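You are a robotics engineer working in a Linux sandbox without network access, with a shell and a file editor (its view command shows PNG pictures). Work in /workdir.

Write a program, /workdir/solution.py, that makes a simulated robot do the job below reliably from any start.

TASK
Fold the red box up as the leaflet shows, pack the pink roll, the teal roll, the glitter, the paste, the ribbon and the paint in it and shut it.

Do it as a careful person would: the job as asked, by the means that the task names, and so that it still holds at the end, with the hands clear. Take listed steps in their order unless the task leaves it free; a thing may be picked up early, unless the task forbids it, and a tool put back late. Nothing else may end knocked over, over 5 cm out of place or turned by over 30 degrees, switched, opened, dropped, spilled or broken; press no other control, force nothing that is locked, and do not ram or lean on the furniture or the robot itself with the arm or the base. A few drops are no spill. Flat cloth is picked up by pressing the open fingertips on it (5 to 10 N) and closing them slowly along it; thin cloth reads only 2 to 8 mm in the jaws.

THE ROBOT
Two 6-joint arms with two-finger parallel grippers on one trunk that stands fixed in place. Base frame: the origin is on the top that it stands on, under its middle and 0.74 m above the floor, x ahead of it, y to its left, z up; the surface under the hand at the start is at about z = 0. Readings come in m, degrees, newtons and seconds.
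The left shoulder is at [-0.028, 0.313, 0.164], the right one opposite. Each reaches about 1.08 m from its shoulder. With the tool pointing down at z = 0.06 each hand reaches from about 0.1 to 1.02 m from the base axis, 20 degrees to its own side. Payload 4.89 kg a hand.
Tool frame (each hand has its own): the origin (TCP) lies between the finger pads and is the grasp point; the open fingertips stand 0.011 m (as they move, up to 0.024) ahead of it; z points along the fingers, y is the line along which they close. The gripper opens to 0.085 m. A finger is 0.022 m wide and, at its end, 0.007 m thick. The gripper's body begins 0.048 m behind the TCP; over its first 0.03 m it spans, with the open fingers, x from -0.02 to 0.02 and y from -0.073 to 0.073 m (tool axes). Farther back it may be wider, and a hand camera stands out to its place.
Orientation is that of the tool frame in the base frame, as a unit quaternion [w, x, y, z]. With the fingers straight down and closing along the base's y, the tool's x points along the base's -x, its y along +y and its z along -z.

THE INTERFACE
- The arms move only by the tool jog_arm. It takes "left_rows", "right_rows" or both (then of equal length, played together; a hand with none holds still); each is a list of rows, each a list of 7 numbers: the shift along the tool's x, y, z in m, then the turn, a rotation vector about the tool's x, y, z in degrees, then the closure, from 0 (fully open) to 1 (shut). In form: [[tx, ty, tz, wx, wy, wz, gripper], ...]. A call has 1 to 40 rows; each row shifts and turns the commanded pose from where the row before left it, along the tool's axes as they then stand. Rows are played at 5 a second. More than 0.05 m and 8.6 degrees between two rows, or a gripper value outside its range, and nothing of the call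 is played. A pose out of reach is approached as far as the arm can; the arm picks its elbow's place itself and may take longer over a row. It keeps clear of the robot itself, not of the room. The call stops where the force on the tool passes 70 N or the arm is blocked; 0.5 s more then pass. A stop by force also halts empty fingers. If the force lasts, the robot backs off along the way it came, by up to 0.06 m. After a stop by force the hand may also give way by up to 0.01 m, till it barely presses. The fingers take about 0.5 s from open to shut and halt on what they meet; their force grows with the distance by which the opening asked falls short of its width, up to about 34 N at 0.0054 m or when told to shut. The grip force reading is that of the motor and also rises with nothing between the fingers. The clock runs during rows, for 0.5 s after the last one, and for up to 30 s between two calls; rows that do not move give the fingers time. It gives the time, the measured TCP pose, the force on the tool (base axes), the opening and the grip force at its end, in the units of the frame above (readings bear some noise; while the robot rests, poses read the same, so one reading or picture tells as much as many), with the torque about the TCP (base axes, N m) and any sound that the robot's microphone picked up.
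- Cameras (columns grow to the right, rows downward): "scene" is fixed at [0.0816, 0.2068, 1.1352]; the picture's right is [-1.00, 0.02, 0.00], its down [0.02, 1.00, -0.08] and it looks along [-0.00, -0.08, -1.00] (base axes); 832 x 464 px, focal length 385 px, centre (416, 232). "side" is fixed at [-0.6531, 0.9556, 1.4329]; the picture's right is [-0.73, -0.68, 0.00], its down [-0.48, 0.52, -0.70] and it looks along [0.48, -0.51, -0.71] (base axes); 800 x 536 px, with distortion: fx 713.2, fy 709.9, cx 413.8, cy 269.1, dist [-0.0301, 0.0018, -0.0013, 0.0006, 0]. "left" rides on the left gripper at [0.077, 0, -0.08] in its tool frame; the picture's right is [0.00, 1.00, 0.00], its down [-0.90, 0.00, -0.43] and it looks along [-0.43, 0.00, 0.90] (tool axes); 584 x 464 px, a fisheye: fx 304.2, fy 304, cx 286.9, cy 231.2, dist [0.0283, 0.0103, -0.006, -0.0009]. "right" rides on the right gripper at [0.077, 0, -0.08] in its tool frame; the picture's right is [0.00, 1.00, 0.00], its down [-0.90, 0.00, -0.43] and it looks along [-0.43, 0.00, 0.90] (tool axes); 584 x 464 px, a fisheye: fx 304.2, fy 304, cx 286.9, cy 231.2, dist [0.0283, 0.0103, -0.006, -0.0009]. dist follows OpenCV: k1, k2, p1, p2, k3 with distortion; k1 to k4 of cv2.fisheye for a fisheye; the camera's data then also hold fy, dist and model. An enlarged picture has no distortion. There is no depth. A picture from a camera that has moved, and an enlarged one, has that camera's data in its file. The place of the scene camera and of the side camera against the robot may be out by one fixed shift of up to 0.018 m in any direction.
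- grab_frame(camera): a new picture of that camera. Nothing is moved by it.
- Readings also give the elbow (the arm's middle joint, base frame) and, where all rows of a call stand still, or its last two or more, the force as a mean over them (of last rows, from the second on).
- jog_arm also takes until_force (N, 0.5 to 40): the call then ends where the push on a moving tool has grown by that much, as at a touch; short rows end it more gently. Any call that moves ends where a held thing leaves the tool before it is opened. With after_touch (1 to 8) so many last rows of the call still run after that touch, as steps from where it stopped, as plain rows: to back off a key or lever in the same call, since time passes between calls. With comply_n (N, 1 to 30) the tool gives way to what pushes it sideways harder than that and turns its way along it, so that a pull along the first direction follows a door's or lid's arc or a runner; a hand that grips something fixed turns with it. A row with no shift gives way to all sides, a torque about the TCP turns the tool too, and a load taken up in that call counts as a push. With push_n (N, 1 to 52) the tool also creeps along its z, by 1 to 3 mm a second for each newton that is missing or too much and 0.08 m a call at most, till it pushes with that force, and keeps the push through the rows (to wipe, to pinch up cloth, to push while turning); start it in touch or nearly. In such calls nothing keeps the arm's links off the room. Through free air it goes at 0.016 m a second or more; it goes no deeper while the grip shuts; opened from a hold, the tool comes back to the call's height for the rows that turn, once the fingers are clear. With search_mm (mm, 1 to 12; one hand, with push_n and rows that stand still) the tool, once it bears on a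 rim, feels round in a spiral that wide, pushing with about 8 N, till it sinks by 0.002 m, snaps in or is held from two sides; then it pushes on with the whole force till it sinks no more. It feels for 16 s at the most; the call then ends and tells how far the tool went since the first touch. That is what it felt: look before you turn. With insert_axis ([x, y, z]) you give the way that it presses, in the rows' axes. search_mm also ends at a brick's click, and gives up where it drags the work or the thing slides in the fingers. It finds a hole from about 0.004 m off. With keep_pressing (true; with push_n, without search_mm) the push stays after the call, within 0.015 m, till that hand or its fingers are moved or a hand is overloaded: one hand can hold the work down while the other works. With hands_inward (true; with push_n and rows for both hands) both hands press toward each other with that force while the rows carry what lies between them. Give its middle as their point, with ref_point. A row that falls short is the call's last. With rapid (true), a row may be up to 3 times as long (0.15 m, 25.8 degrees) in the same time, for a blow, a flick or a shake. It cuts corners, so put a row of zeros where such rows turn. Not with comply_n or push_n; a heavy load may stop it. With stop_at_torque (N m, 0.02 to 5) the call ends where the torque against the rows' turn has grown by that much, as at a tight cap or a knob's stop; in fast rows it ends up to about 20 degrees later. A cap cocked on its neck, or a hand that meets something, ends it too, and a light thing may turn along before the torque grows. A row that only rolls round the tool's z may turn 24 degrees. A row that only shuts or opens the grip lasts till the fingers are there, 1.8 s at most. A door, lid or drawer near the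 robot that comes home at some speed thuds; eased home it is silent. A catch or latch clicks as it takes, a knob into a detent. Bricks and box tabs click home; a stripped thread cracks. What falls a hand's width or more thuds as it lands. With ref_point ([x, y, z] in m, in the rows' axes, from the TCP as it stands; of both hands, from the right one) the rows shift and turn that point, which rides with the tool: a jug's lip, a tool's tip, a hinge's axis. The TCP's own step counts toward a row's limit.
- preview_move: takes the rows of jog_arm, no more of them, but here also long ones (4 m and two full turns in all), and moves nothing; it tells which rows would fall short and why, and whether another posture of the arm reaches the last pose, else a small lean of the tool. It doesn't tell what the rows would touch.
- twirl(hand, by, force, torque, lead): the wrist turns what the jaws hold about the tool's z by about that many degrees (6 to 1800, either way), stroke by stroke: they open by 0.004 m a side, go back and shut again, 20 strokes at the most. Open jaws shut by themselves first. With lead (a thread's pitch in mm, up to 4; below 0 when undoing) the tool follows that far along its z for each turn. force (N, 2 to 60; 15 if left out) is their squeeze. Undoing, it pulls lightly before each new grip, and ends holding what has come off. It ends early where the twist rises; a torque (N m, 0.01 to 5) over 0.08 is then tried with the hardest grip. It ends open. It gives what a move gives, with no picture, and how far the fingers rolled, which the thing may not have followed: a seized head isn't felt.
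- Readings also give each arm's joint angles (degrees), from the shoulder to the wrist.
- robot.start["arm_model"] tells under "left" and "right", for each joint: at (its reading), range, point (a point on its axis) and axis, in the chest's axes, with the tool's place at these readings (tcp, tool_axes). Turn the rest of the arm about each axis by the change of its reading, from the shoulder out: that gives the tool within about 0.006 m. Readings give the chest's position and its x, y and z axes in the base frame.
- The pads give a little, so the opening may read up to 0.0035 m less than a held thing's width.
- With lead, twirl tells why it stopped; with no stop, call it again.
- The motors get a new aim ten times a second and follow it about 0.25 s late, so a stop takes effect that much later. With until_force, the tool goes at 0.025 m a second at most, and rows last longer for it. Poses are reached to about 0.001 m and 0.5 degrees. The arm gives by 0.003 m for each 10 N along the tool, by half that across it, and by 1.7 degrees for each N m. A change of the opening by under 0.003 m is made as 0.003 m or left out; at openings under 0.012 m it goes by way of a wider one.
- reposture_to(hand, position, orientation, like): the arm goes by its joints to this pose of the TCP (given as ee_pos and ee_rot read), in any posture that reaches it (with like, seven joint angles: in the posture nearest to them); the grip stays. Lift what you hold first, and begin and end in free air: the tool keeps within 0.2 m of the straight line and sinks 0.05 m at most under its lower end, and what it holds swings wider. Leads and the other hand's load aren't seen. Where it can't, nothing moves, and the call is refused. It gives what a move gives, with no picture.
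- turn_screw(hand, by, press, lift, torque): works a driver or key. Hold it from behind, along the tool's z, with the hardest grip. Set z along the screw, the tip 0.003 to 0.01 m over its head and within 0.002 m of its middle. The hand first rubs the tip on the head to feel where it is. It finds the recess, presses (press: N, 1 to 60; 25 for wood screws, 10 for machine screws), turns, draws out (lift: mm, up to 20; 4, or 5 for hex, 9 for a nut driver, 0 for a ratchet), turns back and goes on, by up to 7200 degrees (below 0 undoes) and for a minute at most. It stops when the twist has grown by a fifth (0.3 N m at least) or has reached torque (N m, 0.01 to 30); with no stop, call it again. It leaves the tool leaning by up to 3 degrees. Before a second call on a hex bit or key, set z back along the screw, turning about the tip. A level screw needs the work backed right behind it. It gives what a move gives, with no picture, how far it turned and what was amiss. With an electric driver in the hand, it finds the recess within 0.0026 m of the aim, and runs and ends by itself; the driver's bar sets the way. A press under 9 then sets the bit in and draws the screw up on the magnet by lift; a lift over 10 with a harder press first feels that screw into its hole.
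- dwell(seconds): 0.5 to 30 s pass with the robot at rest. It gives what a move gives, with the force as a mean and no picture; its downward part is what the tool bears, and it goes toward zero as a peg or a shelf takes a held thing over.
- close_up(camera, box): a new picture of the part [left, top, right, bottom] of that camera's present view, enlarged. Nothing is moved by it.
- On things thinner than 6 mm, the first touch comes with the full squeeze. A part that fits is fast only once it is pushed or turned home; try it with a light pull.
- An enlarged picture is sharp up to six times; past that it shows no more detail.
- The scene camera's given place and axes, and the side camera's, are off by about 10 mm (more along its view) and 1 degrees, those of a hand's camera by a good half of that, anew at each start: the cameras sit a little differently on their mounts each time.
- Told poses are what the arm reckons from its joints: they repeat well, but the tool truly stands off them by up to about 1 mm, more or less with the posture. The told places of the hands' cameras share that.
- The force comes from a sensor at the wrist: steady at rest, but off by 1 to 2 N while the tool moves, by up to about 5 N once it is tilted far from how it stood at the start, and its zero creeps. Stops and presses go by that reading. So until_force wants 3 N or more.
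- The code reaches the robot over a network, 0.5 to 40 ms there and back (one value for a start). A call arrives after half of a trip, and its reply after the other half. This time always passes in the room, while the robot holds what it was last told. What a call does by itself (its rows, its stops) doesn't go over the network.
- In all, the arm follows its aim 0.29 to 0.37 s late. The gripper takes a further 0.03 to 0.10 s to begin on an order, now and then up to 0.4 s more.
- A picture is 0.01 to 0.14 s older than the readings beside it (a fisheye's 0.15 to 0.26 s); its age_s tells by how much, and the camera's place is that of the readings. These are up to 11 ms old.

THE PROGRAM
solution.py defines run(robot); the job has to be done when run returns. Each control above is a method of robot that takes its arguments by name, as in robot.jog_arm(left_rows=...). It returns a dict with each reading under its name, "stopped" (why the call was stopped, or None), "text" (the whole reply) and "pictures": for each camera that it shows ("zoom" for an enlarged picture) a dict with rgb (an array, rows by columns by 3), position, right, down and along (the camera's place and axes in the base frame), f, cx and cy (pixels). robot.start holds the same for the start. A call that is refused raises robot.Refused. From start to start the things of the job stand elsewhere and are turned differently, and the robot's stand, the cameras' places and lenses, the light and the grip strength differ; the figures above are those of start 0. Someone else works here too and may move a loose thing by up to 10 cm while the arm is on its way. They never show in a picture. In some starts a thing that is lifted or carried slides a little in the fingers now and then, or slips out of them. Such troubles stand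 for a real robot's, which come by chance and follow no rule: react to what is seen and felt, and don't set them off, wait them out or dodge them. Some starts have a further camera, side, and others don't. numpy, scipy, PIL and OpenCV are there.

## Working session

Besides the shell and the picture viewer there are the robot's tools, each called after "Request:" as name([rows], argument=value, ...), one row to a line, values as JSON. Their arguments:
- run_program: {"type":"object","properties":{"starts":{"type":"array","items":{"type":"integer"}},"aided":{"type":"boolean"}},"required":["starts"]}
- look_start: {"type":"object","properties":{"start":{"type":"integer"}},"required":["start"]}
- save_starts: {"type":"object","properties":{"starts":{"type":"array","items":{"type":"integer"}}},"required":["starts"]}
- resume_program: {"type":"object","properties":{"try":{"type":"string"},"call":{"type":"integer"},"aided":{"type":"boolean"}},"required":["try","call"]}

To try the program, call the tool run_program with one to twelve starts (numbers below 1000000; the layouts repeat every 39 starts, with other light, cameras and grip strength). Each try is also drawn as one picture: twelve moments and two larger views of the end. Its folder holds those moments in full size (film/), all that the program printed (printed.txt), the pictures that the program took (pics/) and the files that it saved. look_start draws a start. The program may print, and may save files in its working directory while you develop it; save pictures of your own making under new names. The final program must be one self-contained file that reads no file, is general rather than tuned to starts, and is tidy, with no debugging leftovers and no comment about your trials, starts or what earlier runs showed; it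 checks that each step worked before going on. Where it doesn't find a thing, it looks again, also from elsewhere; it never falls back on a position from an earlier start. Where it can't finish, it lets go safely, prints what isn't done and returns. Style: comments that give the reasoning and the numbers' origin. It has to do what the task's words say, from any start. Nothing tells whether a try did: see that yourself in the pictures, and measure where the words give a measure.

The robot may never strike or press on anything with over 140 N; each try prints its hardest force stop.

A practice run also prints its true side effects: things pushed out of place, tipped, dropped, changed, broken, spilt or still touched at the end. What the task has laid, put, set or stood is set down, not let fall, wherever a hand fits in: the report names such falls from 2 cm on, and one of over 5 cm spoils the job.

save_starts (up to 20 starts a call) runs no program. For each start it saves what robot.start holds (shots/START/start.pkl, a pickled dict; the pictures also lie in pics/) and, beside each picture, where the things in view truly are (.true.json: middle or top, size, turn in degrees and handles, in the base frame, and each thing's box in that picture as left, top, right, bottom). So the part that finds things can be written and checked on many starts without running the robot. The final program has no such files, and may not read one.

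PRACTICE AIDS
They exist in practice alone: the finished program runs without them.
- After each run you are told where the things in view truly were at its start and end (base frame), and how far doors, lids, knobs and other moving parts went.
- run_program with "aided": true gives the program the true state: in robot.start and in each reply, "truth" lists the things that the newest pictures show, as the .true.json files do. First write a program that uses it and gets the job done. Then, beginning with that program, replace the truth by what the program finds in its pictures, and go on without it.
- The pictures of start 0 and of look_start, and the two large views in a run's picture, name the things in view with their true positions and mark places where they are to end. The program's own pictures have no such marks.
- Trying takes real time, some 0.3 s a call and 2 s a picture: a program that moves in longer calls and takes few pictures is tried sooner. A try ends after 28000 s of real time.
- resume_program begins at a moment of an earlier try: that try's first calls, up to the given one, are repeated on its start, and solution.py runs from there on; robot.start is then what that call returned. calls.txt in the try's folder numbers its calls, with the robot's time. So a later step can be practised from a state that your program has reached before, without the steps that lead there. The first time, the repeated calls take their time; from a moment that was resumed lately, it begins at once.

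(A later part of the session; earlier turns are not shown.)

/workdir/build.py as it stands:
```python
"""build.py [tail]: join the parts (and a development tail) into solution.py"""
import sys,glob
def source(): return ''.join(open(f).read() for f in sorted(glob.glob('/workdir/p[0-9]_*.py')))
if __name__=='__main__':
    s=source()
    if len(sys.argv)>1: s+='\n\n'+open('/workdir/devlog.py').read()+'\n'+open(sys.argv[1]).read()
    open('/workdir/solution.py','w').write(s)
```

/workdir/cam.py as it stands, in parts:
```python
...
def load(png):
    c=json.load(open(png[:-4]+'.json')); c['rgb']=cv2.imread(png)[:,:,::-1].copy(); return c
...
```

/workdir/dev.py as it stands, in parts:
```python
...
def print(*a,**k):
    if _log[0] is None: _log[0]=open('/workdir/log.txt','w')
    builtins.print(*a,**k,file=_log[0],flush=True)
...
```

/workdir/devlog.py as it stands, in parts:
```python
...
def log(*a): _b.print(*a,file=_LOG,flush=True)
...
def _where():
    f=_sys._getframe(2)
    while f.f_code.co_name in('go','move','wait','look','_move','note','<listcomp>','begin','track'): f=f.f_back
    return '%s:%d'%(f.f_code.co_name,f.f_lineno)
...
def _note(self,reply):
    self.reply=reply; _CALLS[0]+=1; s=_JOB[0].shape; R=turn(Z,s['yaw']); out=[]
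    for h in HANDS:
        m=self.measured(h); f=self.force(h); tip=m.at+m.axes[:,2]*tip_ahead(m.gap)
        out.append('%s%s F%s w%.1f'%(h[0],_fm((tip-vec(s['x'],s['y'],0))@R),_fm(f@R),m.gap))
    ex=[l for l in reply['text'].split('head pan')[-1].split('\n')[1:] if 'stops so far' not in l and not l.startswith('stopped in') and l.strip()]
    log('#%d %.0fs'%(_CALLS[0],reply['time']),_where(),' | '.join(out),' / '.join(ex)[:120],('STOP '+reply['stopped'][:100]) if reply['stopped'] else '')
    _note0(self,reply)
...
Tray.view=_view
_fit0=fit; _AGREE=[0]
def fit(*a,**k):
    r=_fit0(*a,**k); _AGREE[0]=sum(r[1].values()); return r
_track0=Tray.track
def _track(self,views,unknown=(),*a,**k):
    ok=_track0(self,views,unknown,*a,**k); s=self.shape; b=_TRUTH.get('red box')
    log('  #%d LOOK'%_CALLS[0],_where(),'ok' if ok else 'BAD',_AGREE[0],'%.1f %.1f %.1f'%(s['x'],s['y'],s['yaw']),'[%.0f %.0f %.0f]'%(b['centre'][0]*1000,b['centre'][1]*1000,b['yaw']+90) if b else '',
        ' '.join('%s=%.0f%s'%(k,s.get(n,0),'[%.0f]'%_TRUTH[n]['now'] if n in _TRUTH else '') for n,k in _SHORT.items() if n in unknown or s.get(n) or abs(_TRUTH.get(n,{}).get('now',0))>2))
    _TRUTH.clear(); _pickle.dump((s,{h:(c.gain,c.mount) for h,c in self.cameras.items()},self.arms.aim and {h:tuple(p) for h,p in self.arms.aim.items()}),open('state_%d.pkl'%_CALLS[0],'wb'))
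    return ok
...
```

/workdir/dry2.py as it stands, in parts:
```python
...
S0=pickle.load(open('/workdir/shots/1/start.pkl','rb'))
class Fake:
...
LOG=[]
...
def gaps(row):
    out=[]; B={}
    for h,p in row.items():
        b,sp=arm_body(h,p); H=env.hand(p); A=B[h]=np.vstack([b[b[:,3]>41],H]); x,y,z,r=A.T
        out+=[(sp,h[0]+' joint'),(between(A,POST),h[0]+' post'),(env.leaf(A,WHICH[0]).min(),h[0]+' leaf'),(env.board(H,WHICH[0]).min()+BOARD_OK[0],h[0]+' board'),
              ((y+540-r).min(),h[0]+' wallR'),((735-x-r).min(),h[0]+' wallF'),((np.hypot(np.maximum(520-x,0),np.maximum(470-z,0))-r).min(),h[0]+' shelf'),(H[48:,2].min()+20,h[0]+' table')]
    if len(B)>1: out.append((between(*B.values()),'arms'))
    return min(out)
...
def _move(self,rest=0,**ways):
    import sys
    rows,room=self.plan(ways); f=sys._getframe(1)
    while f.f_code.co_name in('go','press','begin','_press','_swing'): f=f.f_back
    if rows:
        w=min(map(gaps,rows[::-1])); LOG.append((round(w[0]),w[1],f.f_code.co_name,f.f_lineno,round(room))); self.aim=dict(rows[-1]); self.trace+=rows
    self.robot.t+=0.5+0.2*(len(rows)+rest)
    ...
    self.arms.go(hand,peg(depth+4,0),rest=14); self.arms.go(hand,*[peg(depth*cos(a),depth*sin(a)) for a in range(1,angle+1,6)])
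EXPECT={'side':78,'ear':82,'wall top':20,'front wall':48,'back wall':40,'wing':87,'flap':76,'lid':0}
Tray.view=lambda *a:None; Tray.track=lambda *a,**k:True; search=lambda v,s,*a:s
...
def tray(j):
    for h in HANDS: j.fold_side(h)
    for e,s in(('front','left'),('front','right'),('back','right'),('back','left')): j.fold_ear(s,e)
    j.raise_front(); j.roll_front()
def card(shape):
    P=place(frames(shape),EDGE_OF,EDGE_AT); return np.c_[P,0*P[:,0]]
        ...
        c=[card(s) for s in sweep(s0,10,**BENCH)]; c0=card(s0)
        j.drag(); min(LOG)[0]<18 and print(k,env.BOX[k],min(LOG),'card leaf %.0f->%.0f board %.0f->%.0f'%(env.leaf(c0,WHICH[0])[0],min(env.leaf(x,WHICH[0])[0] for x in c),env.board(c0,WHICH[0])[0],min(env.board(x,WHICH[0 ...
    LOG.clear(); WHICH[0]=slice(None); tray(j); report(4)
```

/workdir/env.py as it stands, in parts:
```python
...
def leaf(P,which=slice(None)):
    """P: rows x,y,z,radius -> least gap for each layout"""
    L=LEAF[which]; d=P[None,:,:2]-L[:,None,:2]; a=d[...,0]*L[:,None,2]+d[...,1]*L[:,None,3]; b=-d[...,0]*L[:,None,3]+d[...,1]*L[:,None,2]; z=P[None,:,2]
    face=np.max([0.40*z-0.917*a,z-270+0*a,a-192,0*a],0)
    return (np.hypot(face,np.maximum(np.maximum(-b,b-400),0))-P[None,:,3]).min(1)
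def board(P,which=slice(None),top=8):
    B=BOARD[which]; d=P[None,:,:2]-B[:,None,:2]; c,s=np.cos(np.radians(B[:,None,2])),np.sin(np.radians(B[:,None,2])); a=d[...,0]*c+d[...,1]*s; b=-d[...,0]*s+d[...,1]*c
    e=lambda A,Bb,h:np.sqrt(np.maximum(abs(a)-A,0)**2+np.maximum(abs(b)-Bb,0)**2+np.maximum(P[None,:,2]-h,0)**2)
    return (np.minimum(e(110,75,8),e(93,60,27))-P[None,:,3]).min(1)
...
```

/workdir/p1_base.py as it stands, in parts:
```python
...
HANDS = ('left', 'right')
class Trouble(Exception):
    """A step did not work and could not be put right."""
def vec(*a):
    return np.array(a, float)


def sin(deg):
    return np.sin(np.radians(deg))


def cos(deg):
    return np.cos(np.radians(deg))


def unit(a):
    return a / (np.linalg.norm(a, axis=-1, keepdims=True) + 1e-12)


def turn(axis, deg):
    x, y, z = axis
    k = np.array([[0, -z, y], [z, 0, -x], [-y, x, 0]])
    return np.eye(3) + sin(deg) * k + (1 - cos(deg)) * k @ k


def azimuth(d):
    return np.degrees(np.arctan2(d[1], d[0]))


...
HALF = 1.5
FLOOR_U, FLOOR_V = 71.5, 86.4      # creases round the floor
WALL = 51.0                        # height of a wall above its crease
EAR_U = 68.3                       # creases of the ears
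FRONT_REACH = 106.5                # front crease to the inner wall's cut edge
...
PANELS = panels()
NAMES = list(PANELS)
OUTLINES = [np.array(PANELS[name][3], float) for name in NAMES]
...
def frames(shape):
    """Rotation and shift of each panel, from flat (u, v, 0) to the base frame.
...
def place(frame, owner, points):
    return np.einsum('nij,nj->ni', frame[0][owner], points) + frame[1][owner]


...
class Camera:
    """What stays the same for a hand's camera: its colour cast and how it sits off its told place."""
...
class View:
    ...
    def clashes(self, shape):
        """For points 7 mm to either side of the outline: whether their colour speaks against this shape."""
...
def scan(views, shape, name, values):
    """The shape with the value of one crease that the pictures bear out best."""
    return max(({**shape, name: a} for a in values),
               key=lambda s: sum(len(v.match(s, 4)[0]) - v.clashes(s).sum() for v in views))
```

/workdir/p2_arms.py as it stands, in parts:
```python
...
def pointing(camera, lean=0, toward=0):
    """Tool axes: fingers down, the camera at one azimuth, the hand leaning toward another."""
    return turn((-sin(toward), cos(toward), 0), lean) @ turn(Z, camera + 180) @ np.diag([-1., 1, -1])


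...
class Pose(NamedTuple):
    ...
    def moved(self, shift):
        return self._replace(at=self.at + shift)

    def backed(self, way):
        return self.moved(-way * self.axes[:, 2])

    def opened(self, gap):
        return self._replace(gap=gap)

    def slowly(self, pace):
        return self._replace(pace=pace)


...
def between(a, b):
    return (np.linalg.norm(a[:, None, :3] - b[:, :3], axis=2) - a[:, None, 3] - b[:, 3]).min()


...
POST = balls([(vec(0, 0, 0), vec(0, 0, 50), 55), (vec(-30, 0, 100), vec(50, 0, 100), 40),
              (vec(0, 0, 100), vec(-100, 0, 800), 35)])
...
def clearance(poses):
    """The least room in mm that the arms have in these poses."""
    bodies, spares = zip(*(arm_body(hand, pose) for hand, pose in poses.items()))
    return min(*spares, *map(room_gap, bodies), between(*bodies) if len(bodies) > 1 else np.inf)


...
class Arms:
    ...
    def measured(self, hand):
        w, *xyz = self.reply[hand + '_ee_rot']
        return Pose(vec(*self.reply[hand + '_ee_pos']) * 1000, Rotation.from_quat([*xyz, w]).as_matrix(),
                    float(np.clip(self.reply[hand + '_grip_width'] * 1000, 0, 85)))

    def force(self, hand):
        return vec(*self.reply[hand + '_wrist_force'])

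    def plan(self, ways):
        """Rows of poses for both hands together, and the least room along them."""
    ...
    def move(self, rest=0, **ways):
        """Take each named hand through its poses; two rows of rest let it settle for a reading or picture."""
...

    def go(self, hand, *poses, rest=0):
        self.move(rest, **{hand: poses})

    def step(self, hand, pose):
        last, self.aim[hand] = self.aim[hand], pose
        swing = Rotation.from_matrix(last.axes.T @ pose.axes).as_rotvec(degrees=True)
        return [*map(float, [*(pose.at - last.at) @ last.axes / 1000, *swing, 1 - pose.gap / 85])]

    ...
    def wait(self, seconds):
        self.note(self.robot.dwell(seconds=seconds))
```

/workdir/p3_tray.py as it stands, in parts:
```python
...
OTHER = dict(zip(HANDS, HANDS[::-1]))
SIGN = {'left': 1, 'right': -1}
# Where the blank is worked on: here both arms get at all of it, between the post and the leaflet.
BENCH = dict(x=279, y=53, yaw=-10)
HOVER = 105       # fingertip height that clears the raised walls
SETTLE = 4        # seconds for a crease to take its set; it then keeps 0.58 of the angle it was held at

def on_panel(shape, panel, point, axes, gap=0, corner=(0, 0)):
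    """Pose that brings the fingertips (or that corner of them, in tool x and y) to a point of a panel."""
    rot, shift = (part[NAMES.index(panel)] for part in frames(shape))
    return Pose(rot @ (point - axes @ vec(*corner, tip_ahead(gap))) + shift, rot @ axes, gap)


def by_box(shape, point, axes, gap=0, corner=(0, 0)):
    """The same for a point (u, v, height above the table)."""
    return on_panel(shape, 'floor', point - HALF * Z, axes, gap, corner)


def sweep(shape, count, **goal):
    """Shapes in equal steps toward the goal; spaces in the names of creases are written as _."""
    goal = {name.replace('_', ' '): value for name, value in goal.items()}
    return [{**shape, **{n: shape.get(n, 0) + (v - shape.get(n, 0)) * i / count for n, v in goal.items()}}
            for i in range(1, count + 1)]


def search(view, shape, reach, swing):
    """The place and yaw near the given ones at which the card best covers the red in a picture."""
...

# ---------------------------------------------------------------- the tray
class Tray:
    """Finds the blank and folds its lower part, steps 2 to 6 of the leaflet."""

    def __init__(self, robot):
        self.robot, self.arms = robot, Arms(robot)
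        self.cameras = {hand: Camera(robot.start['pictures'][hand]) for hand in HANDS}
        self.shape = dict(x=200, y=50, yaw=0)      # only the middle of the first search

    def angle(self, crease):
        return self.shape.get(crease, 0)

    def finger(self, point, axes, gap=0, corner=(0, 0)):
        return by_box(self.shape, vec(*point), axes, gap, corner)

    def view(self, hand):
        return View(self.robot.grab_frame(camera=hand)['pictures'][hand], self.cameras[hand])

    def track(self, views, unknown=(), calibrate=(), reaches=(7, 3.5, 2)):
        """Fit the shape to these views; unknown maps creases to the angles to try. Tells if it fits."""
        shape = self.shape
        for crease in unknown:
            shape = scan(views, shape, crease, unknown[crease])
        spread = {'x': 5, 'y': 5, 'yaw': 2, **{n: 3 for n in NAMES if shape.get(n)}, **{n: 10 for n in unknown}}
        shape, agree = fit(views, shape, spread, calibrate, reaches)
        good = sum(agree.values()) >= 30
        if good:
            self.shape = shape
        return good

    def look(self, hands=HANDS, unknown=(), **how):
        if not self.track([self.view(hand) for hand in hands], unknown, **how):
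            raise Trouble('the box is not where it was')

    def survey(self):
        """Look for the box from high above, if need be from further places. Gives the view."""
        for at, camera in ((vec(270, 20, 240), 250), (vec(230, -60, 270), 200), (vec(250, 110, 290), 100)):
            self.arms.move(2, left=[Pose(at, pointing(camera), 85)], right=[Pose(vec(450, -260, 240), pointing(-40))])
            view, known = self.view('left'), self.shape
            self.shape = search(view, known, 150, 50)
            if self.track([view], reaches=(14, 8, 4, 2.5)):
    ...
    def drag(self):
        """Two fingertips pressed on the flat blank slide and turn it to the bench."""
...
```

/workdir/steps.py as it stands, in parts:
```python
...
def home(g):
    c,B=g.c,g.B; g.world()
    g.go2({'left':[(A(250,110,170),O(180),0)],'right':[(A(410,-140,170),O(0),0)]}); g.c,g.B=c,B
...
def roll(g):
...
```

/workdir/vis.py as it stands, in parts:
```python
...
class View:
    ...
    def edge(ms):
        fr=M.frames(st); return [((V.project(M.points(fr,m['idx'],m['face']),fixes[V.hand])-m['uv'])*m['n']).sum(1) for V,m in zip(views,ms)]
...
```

```bash
cd /workdir && python3 - <<'E'
s=open('p3_tray.py').read()
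head=s[:s.index('# ---------------------------------------------------------------- the tray')]
head=head.replace("BENCH = dict(x=279, y=53, yaw=-10)","BENCH = dict(x=274, y=50, yaw=-8)")
body='''# ---------------------------------------------------------------- the tray
class Tray:
    """Finds the blank and folds its lower part, steps 2 to 6 of the leaflet."""

    def __init__(self, robot):
        self.robot, self.arms = robot, Arms(robot)
        self.cameras = {hand: Camera(robot.start['pictures'][hand]) for hand in HANDS}
        self.shape = dict(x=200, y=50, yaw=0)      # only the middle of the first search

    def angle(self, crease):
        return self.shape.get(crease, 0)

    def finger(self, point, axes, gap=0, corner=(0, 0)):
        return by_box(self.shape, vec(*point), axes, gap, corner)

    def stands_at(self, spot):
        off = vec(*[self.shape[k] - spot[k] for k in spot])
        return np.hypot(*off[:2]) < 11 and abs(off[2]) < 5

    def view(self, hand):
        return View(self.robot.grab_frame(camera=hand)['pictures'][hand], self.cameras[hand])

    def track(self, views, unknown=(), calibrate=(), reaches=(7, 3.5, 2)):
        """Fit the shape to these views; unknown maps creases to the angles to try. Tells if it fits."""
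        shape = self.shape
        for crease in unknown:
            shape = scan(views, shape, crease, unknown[crease])
        # Ears show only against red and the wall top is too narrow, so their angles are not refined.
        spread = {n: 10 if n in unknown else 3 for n in NAMES
                  if (shape.get(n) or n in unknown) and not n.endswith(('ear', 'top'))}
        shape, agree = fit(views, shape, {'x': 5, 'y': 5, 'yaw': 2, **spread}, calibrate, reaches)
        # Shadows and cut edges make up to 4 % of the points clash, a shift by some centimetres 10 % or more.
        good = sum(agree.values()) >= 30 and np.concatenate([v.clashes(shape) for v in views]).mean() < 0.08
        if good:
            self.shape = shape
        return good

    def look(self, hands=HANDS, unknown=(), **how):
        if not self.track([self.view(hand) for hand in hands], unknown, **how):
            raise Trouble('the box is not as it should be')

    def survey(self, unknown=()):
        """Look for the box from high above, if need be from further places. Gives the view."""
        for at, camera in ((vec(270, 20, 240), 250), (vec(230, -60, 270), 200), (vec(250, 110, 290), 100)):
            self.arms.move(2, left=[Pose(at, pointing(camera), 85)], right=[Pose(vec(450, -260, 240), pointing(-40))])
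            view, known = self.view('left'), self.shape
            self.shape = search(view, known, 150, 50)
            if self.track([view], unknown, reaches=(14, 8, 4, 2.5)):
                return view
            self.shape = known
        raise Trouble('the box is not to be seen')

    def withdraw(self):
        """Open whatever is pinched, then draw both hands back along their fingers and up."""
        ways = {}
        for hand, aim in self.arms.aim.items():
            aim = aim.opened(max(aim.gap, self.arms.measured(hand).gap + 12) if self.arms.measured(hand).gap > 1.5 else 0)
            out = aim.backed(50).slowly(12)
            ways[hand] = [aim] * 3 + [out, out.moved(Z * max(0, 150 - out.at[2])).slowly(30)] if aim.at[2] < 260 else [aim]
        self.arms.move(**ways)

    def ensure(self, crease, least, step, *args):
        """Repeat a step till the crease is seen to stay at that angle; after trouble, find the box anew."""
        for _ in range(4):
            try:
                if self.angle(crease) < least:
                    self.to_bench()
                    step(*args)
            except Trouble as trouble:
                print(f'{crease}: {trouble}')
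                self.withdraw()
                self.survey({crease: (80, 0) if crease.endswith('ear') else range(0, 95, 4)})
            if self.angle(crease) >= least:
                return
        raise Trouble(f'the {crease} does not stay folded')

    def drag_tips(self, shape, z):
        return {'left': by_box(shape, vec(15, -40, z), pointing(120)),
                'right': by_box(shape, vec(225, -50, z + 1), pointing(-60, 10, -45))}

    def calibrate(self):
        """Views of the still flat card from different sides show how the cameras sit on their mounts."""
        for _ in range(3):
            views = [self.survey()]
            self.arms.move(2, **{hand: [pose] for hand, pose in self.drag_tips(self.shape, HOVER).items()})
            if self.track(views + [self.view(hand) for hand in HANDS], (), list(self.cameras.values()), (14, 8, 4, 2.5, 2)):
                return
            for camera in self.cameras.values():
                camera.mount = np.zeros(6)
        raise Trouble('the box does not keep still')

    def to_bench(self):
        """Two fingertips pressed on floor and lid slide and turn the blank to the bench."""
        for _ in range(3):
            if self.stands_at(BENCH):
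                return
            self.arms.move(2, **{hand: [pose] for hand, pose in self.drag_tips(self.shape, HOVER).items()})
            self.look()
            # The card creeps under the fingers: it follows 94 % of their way and 80 % of their turn.
            goal = {k: self.shape[k] + (BENCH[k] - self.shape[k]) / share for k, share in zip(BENCH, (0.94, 0.94, 0.8))}
            start = self.drag_tips(self.shape, 3)
            self.press(start, 13)
            sunk = {hand: self.arms.aim[hand].at - start[hand].at for hand in HANDS}
            way = max(np.linalg.norm(pose.at - start[hand].at) for hand, pose in self.drag_tips(goal, 3).items())
            path = [self.drag_tips(shape, 3) for shape in sweep(self.shape, int(way / 6) + 1, **goal)]
            self.arms.move(1, **{hand: [step[hand].moved(sunk[hand]) for step in path] for hand in HANDS})
            self.let_up(*HANDS)
            self.shape.update(BENCH)
            self.look(reaches=(16, 8, 4, 2))

    def press(self, touching, force, **others):
        """Press these hands down from the poses in which they just touch; the arm gives 1 mm for 3 N."""
        idle = {hand: self.arms.force(hand) for hand in touching}
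        self.arms.move(2, **others, **{hand: [pose.moved(5 * Z).slowly(25), pose.moved(-Z * force / 3.3).slowly(4)]
                                       for hand, pose in touching.items()})
        for hand in touching:
            for _ in range(3):
                missing = force - (self.arms.force(hand) - idle[hand])[2]
                if abs(missing) < force / 4:
                    break
                self.arms.go(hand, self.arms.aim[hand].moved(-Z * np.clip(missing / 3, -4, 3)), rest=2)
            else:
                raise Trouble('the card is not under the finger')

    def rise(self, hand):
        aim = self.arms.aim[hand]
        return [aim.moved(12 * Z).slowly(6), aim.moved(Z * max(12, HOVER + 25 - aim.at[2]))]

    def let_up(self, *hands):
        self.arms.move(2, **{hand: self.rise(hand) for hand in hands})

    def begin(self, hand, start, holder, force=20, push=None):
        """Bring one hand over its start and hold the floor down with the other, after a last look.

        start and holder give the poses for the shape as it then is; push is the way the card will be pushed."""
        arms, other = self.arms, OTHER[hand]
        arms.move(2, **{hand: [start().moved(HOVER * Z)], other: [holder().moved(HOVER * Z)]})
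        self.look()
        idle = arms.force(other)
        self.press({other: holder()}, force, **{hand: [start().slowly(25)]})
        if push is not None:
            # A pressing arm also shoves sideways (it gives 1 mm for 5 N there); turn that against the push.
            astray = arms.force(other) - idle - 6 * turn(Z, self.shape['yaw']) @ push
            arms.go(other, arms.aim[other].moved(astray * (X + Y) / 5))

    def holder(self, u, v, camera, lean, toward):
        """The holding hand leans away from the other one, and so touches with a corner."""
        return lambda: self.finger((u, v, 3 + 9 * sin(lean)), pointing(camera, lean, toward))

    def peg(self, crease, out, camera_in=False):
        """Poses of the shut fingers, narrow side first, with their leading corner r out from a crease and z up."""
        axes = pointing(azimuth(out) + 180 * camera_in, 1.5, azimuth(-out))
        return lambda r, z: self.finger(crease + r * out + z * Z, axes, corner=(11 if camera_in else -11, 0))

    def swing_up(self, hand, peg, depth, push, angle):
        """Stand the peg on the table, push it against a flat panel's cut edge and let friction carry that up.

        The crease wants 3.5 N at the edge and the pads' friction is 0.6; the push has a reserve for
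        the 1 mm (5 N) by which the arm may stray from the arc."""
        arms, clear = self.arms, depth + 4
        idle, outward = arms.force(hand), unit(peg(1, 0).at - peg(0, 0).at)
        z = -1.5
        for _ in range(3):
            arms.go(hand, peg(clear, z).slowly(2.5), rest=2)
            weight = (arms.force(hand) - idle)[2]
            if weight > 1.5:
                break
            z -= 1.5
        z += (weight - 3) / 3.2      # 3 N keep the tip on the table and still let it slide
        r = depth - 1.5
        arms.go(hand, peg(clear, z), peg(r, z).slowly(1.5), rest=2)
        while (missing := push - (arms.force(hand) - idle) @ outward) > 1.5 and r > depth - 7:
            r -= np.clip(missing / 4.5, 0.5, 2)
            arms.go(hand, peg(r, z), rest=2)
        arms.go(hand, *[peg(r - depth * (1 - cos(a)) + 0.7 * sin(a), z + (depth - 2) * sin(a))
                        for a in (3, *range(7, angle + 1, 6))])

    def carry_up(self, hand, peg, r, z, give, angle):
        """The same for an edge that is already z above the table; the radius gives that much under the load."""
        below, radius, first = min(z - 3, 15), np.hypot(r, z), azimuth((r, z))
        arc = [(radius - np.interp(a - first, (0, 15), (1.5, give)), a) for a in np.arange(first, angle, 4)]
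        self.arms.go(hand, peg(r + 5, z - below).slowly(25), peg(r, z - below).slowly(3),
                     *[peg(c * cos(a), c * sin(a) - below) for c, a in arc])

    def fold_side(self, hand):
        """Step 2. At 135 degrees its ears meet the card, so it ends a little short of upright."""
        s, name = SIGN[hand], hand + ' side'
        peg = self.peg(vec(-55 if s > 0 else 52, FLOOR_V * s, 0), s * Y, s > 0)
        # The holder stands nearly in line with the push, or the blank would turn about it.
        holder = self.holder(-35, -55, -40, 20, -60) if s > 0 else self.holder(45, 40, 140, 16, 145)
        self.begin(hand, lambda: peg(WALL + 4, 5), holder, 32, -s * Y)

        def face(a):
            return peg(38 * cos(a) + HALF * sin(a), HALF + 38 * sin(a) - HALF * cos(a)).slowly(6)

        if self.angle(name) < 9:
            self.swing_up(hand, peg, WALL, 15, 55)
        else:
            self.carry_up(hand, peg, WALL * cos(self.angle(name)), WALL * sin(self.angle(name)), 2.5, 62)
        self.arms.go(hand, peg(15, 37).slowly(5), *map(face, np.linspace(90, 139, 7)))
        self.arms.wait(SETTLE)
        self.arms.go(hand, face(115).slowly(12), face(90).slowly(12), peg(25, 42).slowly(15))
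        self.let_up(*HANDS)
        self.look(unknown={name: range(0, 95, 5)})

    def fold_ear(self, side, end):
        """Step 3. The left hand sweeps the front ears in, the right hand the back ones."""
        s, a = SIGN[side], -1 if end == 'front' else 1
        hand = 'left' if a < 0 else 'right'

        def behind(angle, gap=0):
            """The finger behind the ear, 36 mm from its crease and 20 up; it is 22 by 26 thick there."""
            wall = turn(X, -s * (90 - self.angle(side + ' side')))
            axes = pointing(-90 * a, np.interp(angle, (0, 80), (12 * (a < 0), 0)))      # leans off the post
            along, out = wall @ vec(a * cos(angle), -s * sin(angle), 0), wall @ vec(a * sin(angle), s * cos(angle), 0)
            thick = 11 * abs(out @ axes[:, 0]) + 13 * abs(out @ axes[:, 1]) + max(0, -30 * out[2])
            crease = vec(EAR_U * a, FLOOR_V * s, HALF) + 20 * wall @ Z
            return self.finger(crease + 36 * along + (thick + HALF + gap) * out, axes)

        holder = self.holder(55, -15 * s, 0, 22, 0) if a < 0 else self.holder(-25, -15 * s, 150, 20, 160)
        self.begin(hand, lambda: behind(0, 7), holder)
        self.arms.go(hand, *map(behind, np.linspace(0, 148, 16)))
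        self.arms.wait(SETTLE - 1)
        self.arms.go(hand, *map(behind, np.linspace(125, 60, 4)))
        self.let_up(*HANDS)
        self.look(unknown={f'{side} {end} ear': (80, 0)})

    def front_edge(self):
        """How far out from the front crease and how high the inner wall's cut edge lies."""
        frame = frames({**self.shape, 'x': 0, 'y': 0, 'yaw': 0})
        u, _, z = place(frame, [NAMES.index('inner wall')], vec(-FLOOR_U - FRONT_REACH, 0, -HALF)[None])[0]
        return -u - FLOOR_U, z

    def raise_front(self):
        """Step 4. Lifted by its far edge, the whole front would kink and slip off the peg. So the
        inner wall is first given a slight set, till the peg can stand well below that edge."""
        peg, inner = self.peg(vec(-FLOOR_U, 30, 0), -X, True), FRONT_REACH - WALL
        self.begin('left', lambda: peg(FRONT_REACH + 4, 5), self.holder(35, 25, 0, 22, 0), 30, X)
        for _ in range(3):
            if self.front_edge()[1] > 8:
                break
            self.swing_up('left', lambda r, z: peg(WALL + r, z), inner, 13, 43)
            self.arms.wait(SETTLE - 1)
            self.arms.go('left', peg(FRONT_REACH + 4, 34).slowly(6), peg(FRONT_REACH + 4, 60), rest=2)
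            self.look(['left'], {'wall top': range(0, 40, 2)})
            self.arms.go('left', peg(FRONT_REACH + 4, 8).slowly(25), rest=2)
        self.carry_up('left', peg, *self.front_edge(), 5, 64)
        self.arms.go('left', peg(20, 76).slowly(6), peg(-8, 76).slowly(6))
        self.arms.wait(SETTLE - 2)
        self.arms.go('left', peg(65, 72).slowly(15), peg(70, 120), rest=2)
        self.shape['inner wall'] = 5
        self.look(['left'], {'front wall': range(0, 80, 4), 'inner wall': range(0, 40, 8)})
        self.roll_front()

    def roll_front(self):
        """Steps 5 and 6: one finger pushes the inner wall over the ears and down while the other comes
        down outside and keeps the front wall up; the two squeeze; a press on top clicks the tabs home."""
        def inner(u, z, gap=0, lean=0, pace=5):
            """The pad of the inner finger at u and z."""
            return self.finger((u, 5, z), pointing(90, lean, 180), gap, (0, gap / 2)).slowly(pace)

        def path(*keys):
            """Short steps through these keys, so that the fingers keep time with the arm."""
            return [inner(*key) for a, b in zip(keys, keys[1:])
                    for key in np.linspace(a, b, int(np.abs(np.subtract(a, b)).max() / 4.5) + 2)[1:]]

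        arms = self.arms
        arms.go('left', inner(-150, 120, pace=45), inner(-150, 72, pace=25), inner(-100, 72, pace=10))
        arms.go('left', *path((-100, 72, 0, 0), (-76, 74, 28, 0), (-62, 72, 42, 5), (-50, 66, 54, 10), (-43, 56, 56, 15)), rest=2)
        arms.go('left', *path((-43, 56, 56, 15), (-43, 51, 44, 15), (-43, 44, 35, 12), (-43, 34, 34, 6), (-43, 22, 34, 0)), rest=2)
        # The hand rises as it shuts, so that the tabs can ride over the floor to their slots.
        arms.heard = ''
        arms.go('left', *[inner(gap - 73.5, z, gap) for gap, z in ((28, 22), (22, 23), (17, 24.5), (13, 25.5)) for _ in range(2)],
                inner(-63.7, 25.5, 9.3).opened(0), rest=3)
        arms.go('left', inner(-63.7, 22.5, 9.3).opened(0), rest=2)
        arms.go('left', *[inner(-55.8, 22.5, 25)] * 3, inner(-55.8, 66, 25, pace=20), *[inner(-67.5, 66, pace=20)] * 3)
        self.press({'left': self.finger((-67.5, 5, 55), pointing(90))}, 20)
        self.let_up(*HANDS)
        if 'click' in arms.heard:
            self.shape.update(LOCKED)
        self.look(unknown={'front wall': range(90, 30, -6)})
'''
head=head.replace("SETTLE = 4 ","""LOCKED = {'front wall': 90, 'wall top': 84, 'inner wall': 96, 'left side': 89, 'right side': 89,
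          'left front ear': 90, 'right front ear': 90}
SETTLE = 4 """)
open('p3_tray.py','w').write(head+body)
d=open('devlog.py').read()
d=d.replace("if 'stops so far' not in l and","if 'stops so far' not in l and not l.startswith(('left_','right_','chest','time')) and")
d=d.replace("'ok' if ok else 'BAD',_AGREE[0],","'ok' if ok else 'BAD',_AGREE[0],'%.2f'%np.concatenate([v.clashes(_AGREE[1]) for v in views]).mean(),")
d=d.replace("_AGREE=[0]","_AGREE=[0,0]").replace("_AGREE[0]=sum(r[1].values());","_AGREE[:]=sum(r[1].values()),r[0];")
d=d.replace("('go','move','wait','look','_move','note','<listcomp>','begin','track')","('go','move','wait','look','_move','note','<listcomp>','begin','track','let_up')")
open('devlog.py','w').write(d)
E
cat > t1.py <<'E'
def first_half(j):
    j.calibrate()
    for h in HANDS: j.ensure(h+' side',65,j.fold_side,h)
    for e,s in(('front','left'),('front','right'),('back','right'),('back','left')): j.ensure(f'{s} {e} ear',60,j.fold_ear,s,e)
    j.raise_front()
def run(robot):
    j=Tray(robot)
    try: first_half(j)
    except Trouble as t:
        log('TROUBLE',t); print('TROUBLE',t); j.view('left'); j.view('right')
E
python3 - <<'E'
s=open('/workdir/dry2.py').read()
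s=s.replace("('go','press','begin','_press','_swing')","('go','press','begin','_press','_swing','let_up')")
s=s.replace("EXPECT={'side':78,","EXPECT={'inner wall':8,'side':78,").replace("'wall top':20","'wall top':14")
s=s.replace("j.raise_front(); j.roll_front()","j.raise_front()")
s=s.replace("j.drag(); min(LOG)","j.calibrate(); j.to_bench(); min(LOG)")
open('/workdir/dry2.py','w').write(s)
E
time python3 dry2.py
```

```text
1 [154.  68. -15.] (10, 'l post', 'to_bench', 591, 6) card leaf 77->62 board 21->19
5 [142.  84.  -1.] (14, 'l post', 'to_bench', 591, 11) card leaf 19->23 board 51->22
6 [185.  76.  -5.] (13, 'l shelf', 'survey', 534, 13) card leaf 18->17 board 44->25
11 [144.  75.   6.] (15, 'l post', 'to_bench', 591, 17) card leaf 23->31 board 26->27
15 [151.  84. -13.] (14, 'l post', 'to_bench', 591, 10) card leaf 33->22 board 45->33
21 [150.  65.   1.] (15, 'l post', 'to_bench', 591, 17) card leaf 36->41 board 28->29
35 [160.  96.  -3.] (15, 'l leaf', 'to_bench', 595, 34) card leaf 1->4 board 60->21
   fold_side [(7, 'arms', 680), (18, 'arms', 689), (20, 'l leaf', 680), (20, 'l leaf', 680)] guard -8
   fold_ear [(9, 'arms', 711), (15, 'l post', 711), (15, 'r leaf', 710), (16, 'r leaf', 710)] guard 5
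   raise_front [(10, 'l post', 727), (10, 'l post', 727), (10, 'l post', 735), (11, 'l post', 731)] guard 10
   carry_up [(11, 'l post', 671)] guard 11
   roll_front [(28, 'r table', 757), (28, 'r table', 758), (28, 'r table', 759), (28, 'r table', 762)] guard 31
real	0m21.352s
user	0m20.792s
sys	0m0.408s
```

```bash
cd /workdir && sed -i 's/vec(15, -40, z)/vec(25, -50, z)/' p3_tray.py && cat > /tmp/t.py <<'E'
import sys; sys.path.insert(0,'/workdir')
from dry2 import *
r=Fake(S0); j=Tray(r); j.shape=dict(BENCH); j.calibrate()
for h in HANDS:
    n=len(j.arms.trace); j.fold_side(h)
    print(h,[(i,round(clearance(x)),round(gaps(x)[0]),gaps(x)[1]) for i,x in enumerate(j.arms.trace[n:]) if min(clearance(x),gaps(x)[0])<16])
for e,s in(('front','left'),('front','right'),('back','right'),('back','left')):
    n=len(j.arms.trace); j.fold_ear(s,e)
    print(e,s,[(i,round(clearance(x)),round(gaps(x)[0]),gaps(x)[1]) for i,x in enumerate(j.arms.trace[n:]) if min(clearance(x),gaps(x)[0])<14])
E
python3 /tmp/t.py
```

```text
left [(3, 13, 16, 'arms'), (4, 1, 11, 'arms'), (5, -14, 8, 'arms'), (6, -8, 10, 'arms'), (7, 0, 7, 'arms'), (8, 10, 17, 'arms')]
right []
front left []
front right [(16, 14, 18, 'l post'), (17, 11, 16, 'l post'), (18, 10, 15, 'l post'), (19, 12, 17, 'l post'), (32, 13, 17, 'l post')]
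back right []
back left [(4, 9, 16, 'r leaf'), (5, 8, 15, 'r leaf'), (6, 8, 15, 'r leaf'), (7, 6, 15, 'r leaf'), (8, 5, 15, 'r leaf'), (9, 5, 15, 'r leaf'), (10, 5, 15, 'r leaf'), (11, 5, 15, 'r leaf'), (12, 5, 15, 'r leaf'), (13, 12, 22, 'r leaf'), (27, 11, 16, 'arms'), (28, 7, 9, 'arms')]
```

```bash
cd /workdir && python3 - <<'E'
s=open('p2_arms.py').read()
s=s.replace('''    def go(self, hand, *poses, rest=0):''','''    def travel(self, **ways):
        """A move through free air: where the arms would meet, one of them sets out later."""
        options = [{**ways, late: [self.aim[late]] * wait + ways[late]} for wait in (0, 4, 8, 16) for late in ways]
        self.move(2, **max(options, key=lambda option: min(self.plan(option)[1], 15)))

    def go(self, hand, *poses, rest=0):''')
open('p2_arms.py','w').write(s)
s=open('p3_tray.py').read()
s=s.replace("self.arms.move(2, left=[Pose(at,","self.arms.travel(left=[Pose(at,")
s=s.replace("self.arms.move(2, **{hand: [pose] for","self.arms.travel(**{hand: [pose] for")
s=s.replace("arms.move(2, **{hand: [start().moved(HOVER * Z)]","arms.travel(**{hand: [start().moved(HOVER * Z)]")
s=s.replace("self.holder(-25, -15 * s, 150, 20, 160)","self.holder(-28, -25 * s, 150, 20, 160)")
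open('p3_tray.py','w').write(s)
d=open('devlog.py').read()
d=d.replace("'track','let_up')","'track','let_up','travel')")
open('devlog.py','w').write(d)
s=open('dry2.py').read()
s=s.replace("'let_up')","'let_up','travel')")
open('dry2.py','w').write(s)
E
time python3 /tmp/t.py; python3 build.py t1.py
```

```text
left []
right []
front left []
front right [(16, 14, 18, 'l post'), (17, 11, 16, 'l post'), (18, 10, 15, 'l post'), (19, 12, 17, 'l post'), (32, 13, 17, 'l post')]
back right []
back left [(4, 9, 16, 'r leaf'), (5, 8, 15, 'r leaf'), (6, 8, 15, 'r leaf'), (7, 6, 15, 'r leaf'), (8, 5, 15, 'r leaf'), (9, 5, 15, 'r leaf'), (10, 5, 15, 'r leaf'), (11, 5, 15, 'r leaf'), (12, 5, 15, 'r leaf'), (13, 12, 22, 'r leaf')]
real	0m7.086s
user	0m6.618s
sys	0m0.650s
```

```bash
cd /workdir && cat > s5.py <<'E'
from dry2 import *
import sys
def card_gap(P,shape,skip=()):
    out=[]
    for n,rot,shift,poly in zip(NAMES,*frames(shape),OUTLINES):
        if n in skip: continue
        x=(P[:,:3]-shift)@rot; d=unit(np.roll(poly,-1,0)-poly); c=d[:,0]*(x[:,None,1]-poly[:,1])-d[:,1]*(x[:,None,0]-poly[:,0]); m=poly.mean(0)-poly[0]
        c*=-np.sign(d[0,0]*m[1]-d[0,1]*m[0]); out.append((np.hypot(np.maximum(c.max(1),0),x[:,2]).min()-1.5,'/'+n))
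    return min(out)
def pinch(shape,panel,at,along,gamma,side):
    z=-(cos(gamma)*vec(*along,0)+sin(gamma)*vec(*PANELS[panel][2],0)); y=side*Z
    return on_panel(shape,panel,vec(*at,0),np.c_[np.cross(y,z),y,z],3)
def hold(shape,v=0,cam=90,lean=0,tow=90): return by_box(shape,vec(-68.3,v,18),pointing(cam,lean,tow),9)
T={**LOCKED,'left back ear':80,'right back ear':80}
def flat_gap(s):
    c=card(s); return min((env.leaf(c).min(),'card leaf'),(env.board(c).min(),'card board'),(between(c,POST),'card post'))
def score(items,floor_):
    w=(99,'')
    for tag,s,row,skip in items:
        g=gaps(row); w=min(w,(round(g[0]),g[1],tag))
        if w[0]<floor_: return w
        if skip is not None: g=card_gap(env.hand(row['right']),s,skip); w=min(w,(round(g[0]+16),g[1],tag))
        g=flat_gap(s); w=min(w,(round(g[0]+3),g[1],tag))
        if w[0]<floor_: return w
    return w
def wing_items(b,s,gam,side,u,B1,pitch,H):
    n=('left' if s>0 else 'right')+' wing'; base={**T,**b}
    if s>0: base['right wing']=88
    P=lambda sh:pinch(sh,n,(u,s*114),(1,0),gam,side)
    first={**base,'pitch':pitch} if s<0 else {**base,'back wall':37}
    yield 'near',first,{'left':H(first),'right':P(first).opened(30).backed(50)},None
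    for a in(150,0,75,115,40):
        sh={**base,'back wall':B1,n:a}; yield a,sh,{'left':H(sh),'right':P(sh)},(n,'lid')
    yield 'pinch',first,{'left':H(first),'right':P(first).opened(30)},None
    sh={**base,'back wall':B1,n:88}; yield 'away',sh,{'left':H(sh),'right':P(sh).opened(14).backed(45)},None
    if s<0:
        for B in(90,pitch+2): sh={**base,'back wall':B}; yield 'B%d'%B,sh,{'left':H(sh),'right':P(sh)},None
if __name__=='__main__':
    rng=np.random.default_rng(1); res=[]; s=int(sys.argv[1]); import time; t=time.time()
    while time.time()-t<200:
        b=dict(x=rng.integers(200,300),y=rng.integers(20,100),yaw=rng.integers(-40,10) if s<0 else rng.integers(-100,-20)); a=(rng.integers(28,56),rng.choice([1,-1]),228,rng.integers(40,85),rng.integers(20,32))
        w=score(wing_items(b,s,*a,hold),8)
        if w[0]>=8: res.append((w,*map(int,(*b.values(),*a))))
    print(s,len(res))
    for x in sorted(res,key=lambda x:-x[0][0])[:16]: print(x)
E
(python3 s5.py -1 > /tmp/a.txt 2>&1 & python3 s5.py 1 > /tmp/b.txt 2>&1; wait); cat /tmp/a.txt /tmp/b.txt
```

```text
Traceback (most recent call last):
  File "/workdir/s5.py", line 42, in <module>
    w=score(wing_items(b,s,*a,hold),8)
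  File "/workdir/s5.py", line 23, in score
    g=flat_gap(s); w=min(w,(round(g[0]+3),g[1],tag))
                     ~~~^^^^^^^^^^^^^^^^^^^^^^^^^^^^
TypeError: '<' not supported between instances of 'int' and 'str'
Traceback (most recent call last):
  File "/workdir/s5.py", line 42, in <module>
    w=score(wing_items(b,s,*a,hold),8)
  File "/workdir/s5.py", line 20, in score
    g=gaps(row); w=min(w,(round(g[0]),g[1],tag))
                   ~~~^^^^^^^^^^^^^^^^^^^^^^^^^^
TypeError: '<' not supported between instances of 'int' and 'str'
```

```bash
cd /workdir && sed -i 's/    for tag,s,row,skip in items:/    for tag,s,row,skip in items:\n        tag=str(tag)/; s/time.time()-t<200/time.time()-t<120/' s5.py && (python3 s5.py -1 > /tmp/a.txt 2>&1 & python3 s5.py 1 > /tmp/b.txt 2>&1; wait); cat /tmp/a.txt /tmp/b.txt
```

```text
-1 247
((17, '/flap', '150'), 282, 45, 1, 52, 1, 228, 58, 28)
((17, '/flap', '150'), 277, 43, -2, 50, -1, 228, 59, 20)
((16, '/flap', '150'), 256, 65, -9, 39, 1, 228, 63, 24)
((16, '/flap', '150'), 246, 79, -10, 38, -1, 228, 41, 21)
((16, '/flap', '150'), 259, 51, -2, 38, -1, 228, 53, 27)
((16, '/flap', '150'), 245, 54, -6, 48, 1, 228, 41, 22)
((16, '/flap', '150'), 273, 59, -5, 48, -1, 228, 41, 24)
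((16, 'r wallR', 'near'), 228, 65, -8, 50, 1, 228, 50, 29)
((16, '/flap', '150'), 280, 51, -5, 48, -1, 228, 52, 28)
((16, '/flap', '150'), 282, 55, -5, 49, 1, 228, 54, 30)
((16, '/flap', '150'), 283, 69, -6, 48, 1, 228, 47, 24)
((16, '/flap', '150'), 267, 29, -2, 48, -1, 228, 49, 22)
((16, '/flap', '150'), 245, 64, -6, 38, -1, 228, 41, 20)
((16, '/flap', '150'), 251, 88, -12, 39, 1, 228, 43, 30)
((15, '/flap', '150'), 253, 73, -10, 46, 1, 228, 40, 21)
((15, '/flap', '150'), 299, 65, -10, 45, 1, 228, 42, 30)
1 421
((17, '/flap', '150'), 268, 66, -98, 52, -1, 228, 45, 25)
((17, '/flap', '150'), 239, 95, -86, 52, -1, 228, 51, 24)
((17, '/flap', '150'), 247, 39, -93, 53, 1, 228, 56, 25)
((17, '/flap', '150'), 208, 62, -85, 52, 1, 228, 58, 25)
((17, '/flap', '150'), 289, 71, -90, 52, -1, 228, 42, 30)
((17, '/flap', '150'), 248, 73, -83, 50, 1, 228, 51, 27)
((17, '/flap', '150'), 262, 66, -98, 53, -1, 228, 44, 29)
((17, '/flap', '150'), 220, 54, -76, 50, -1, 228, 51, 21)
((17, '/flap', '150'), 248, 73, -87, 52, 1, 228, 48, 28)
((17, '/flap', '150'), 248, 75, -95, 50, -1, 228, 49, 30)
((17, '/flap', '150'), 252, 52, -93, 53, -1, 228, 52, 30)
((17, '/flap', '150'), 252, 40, -85, 50, 1, 228, 47, 29)
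((17, '/flap', '150'), 251, 96, -83, 50, -1, 228, 47, 28)
((17, '/flap', '150'), 219, 74, -87, 51, 1, 228, 54, 25)
((17, '/flap', '150'), 227, 54, -76, 51, -1, 228, 51, 31)
((17, '/flap', '150'), 216, 65, -91, 51, -1, 228, 55, 26)
```

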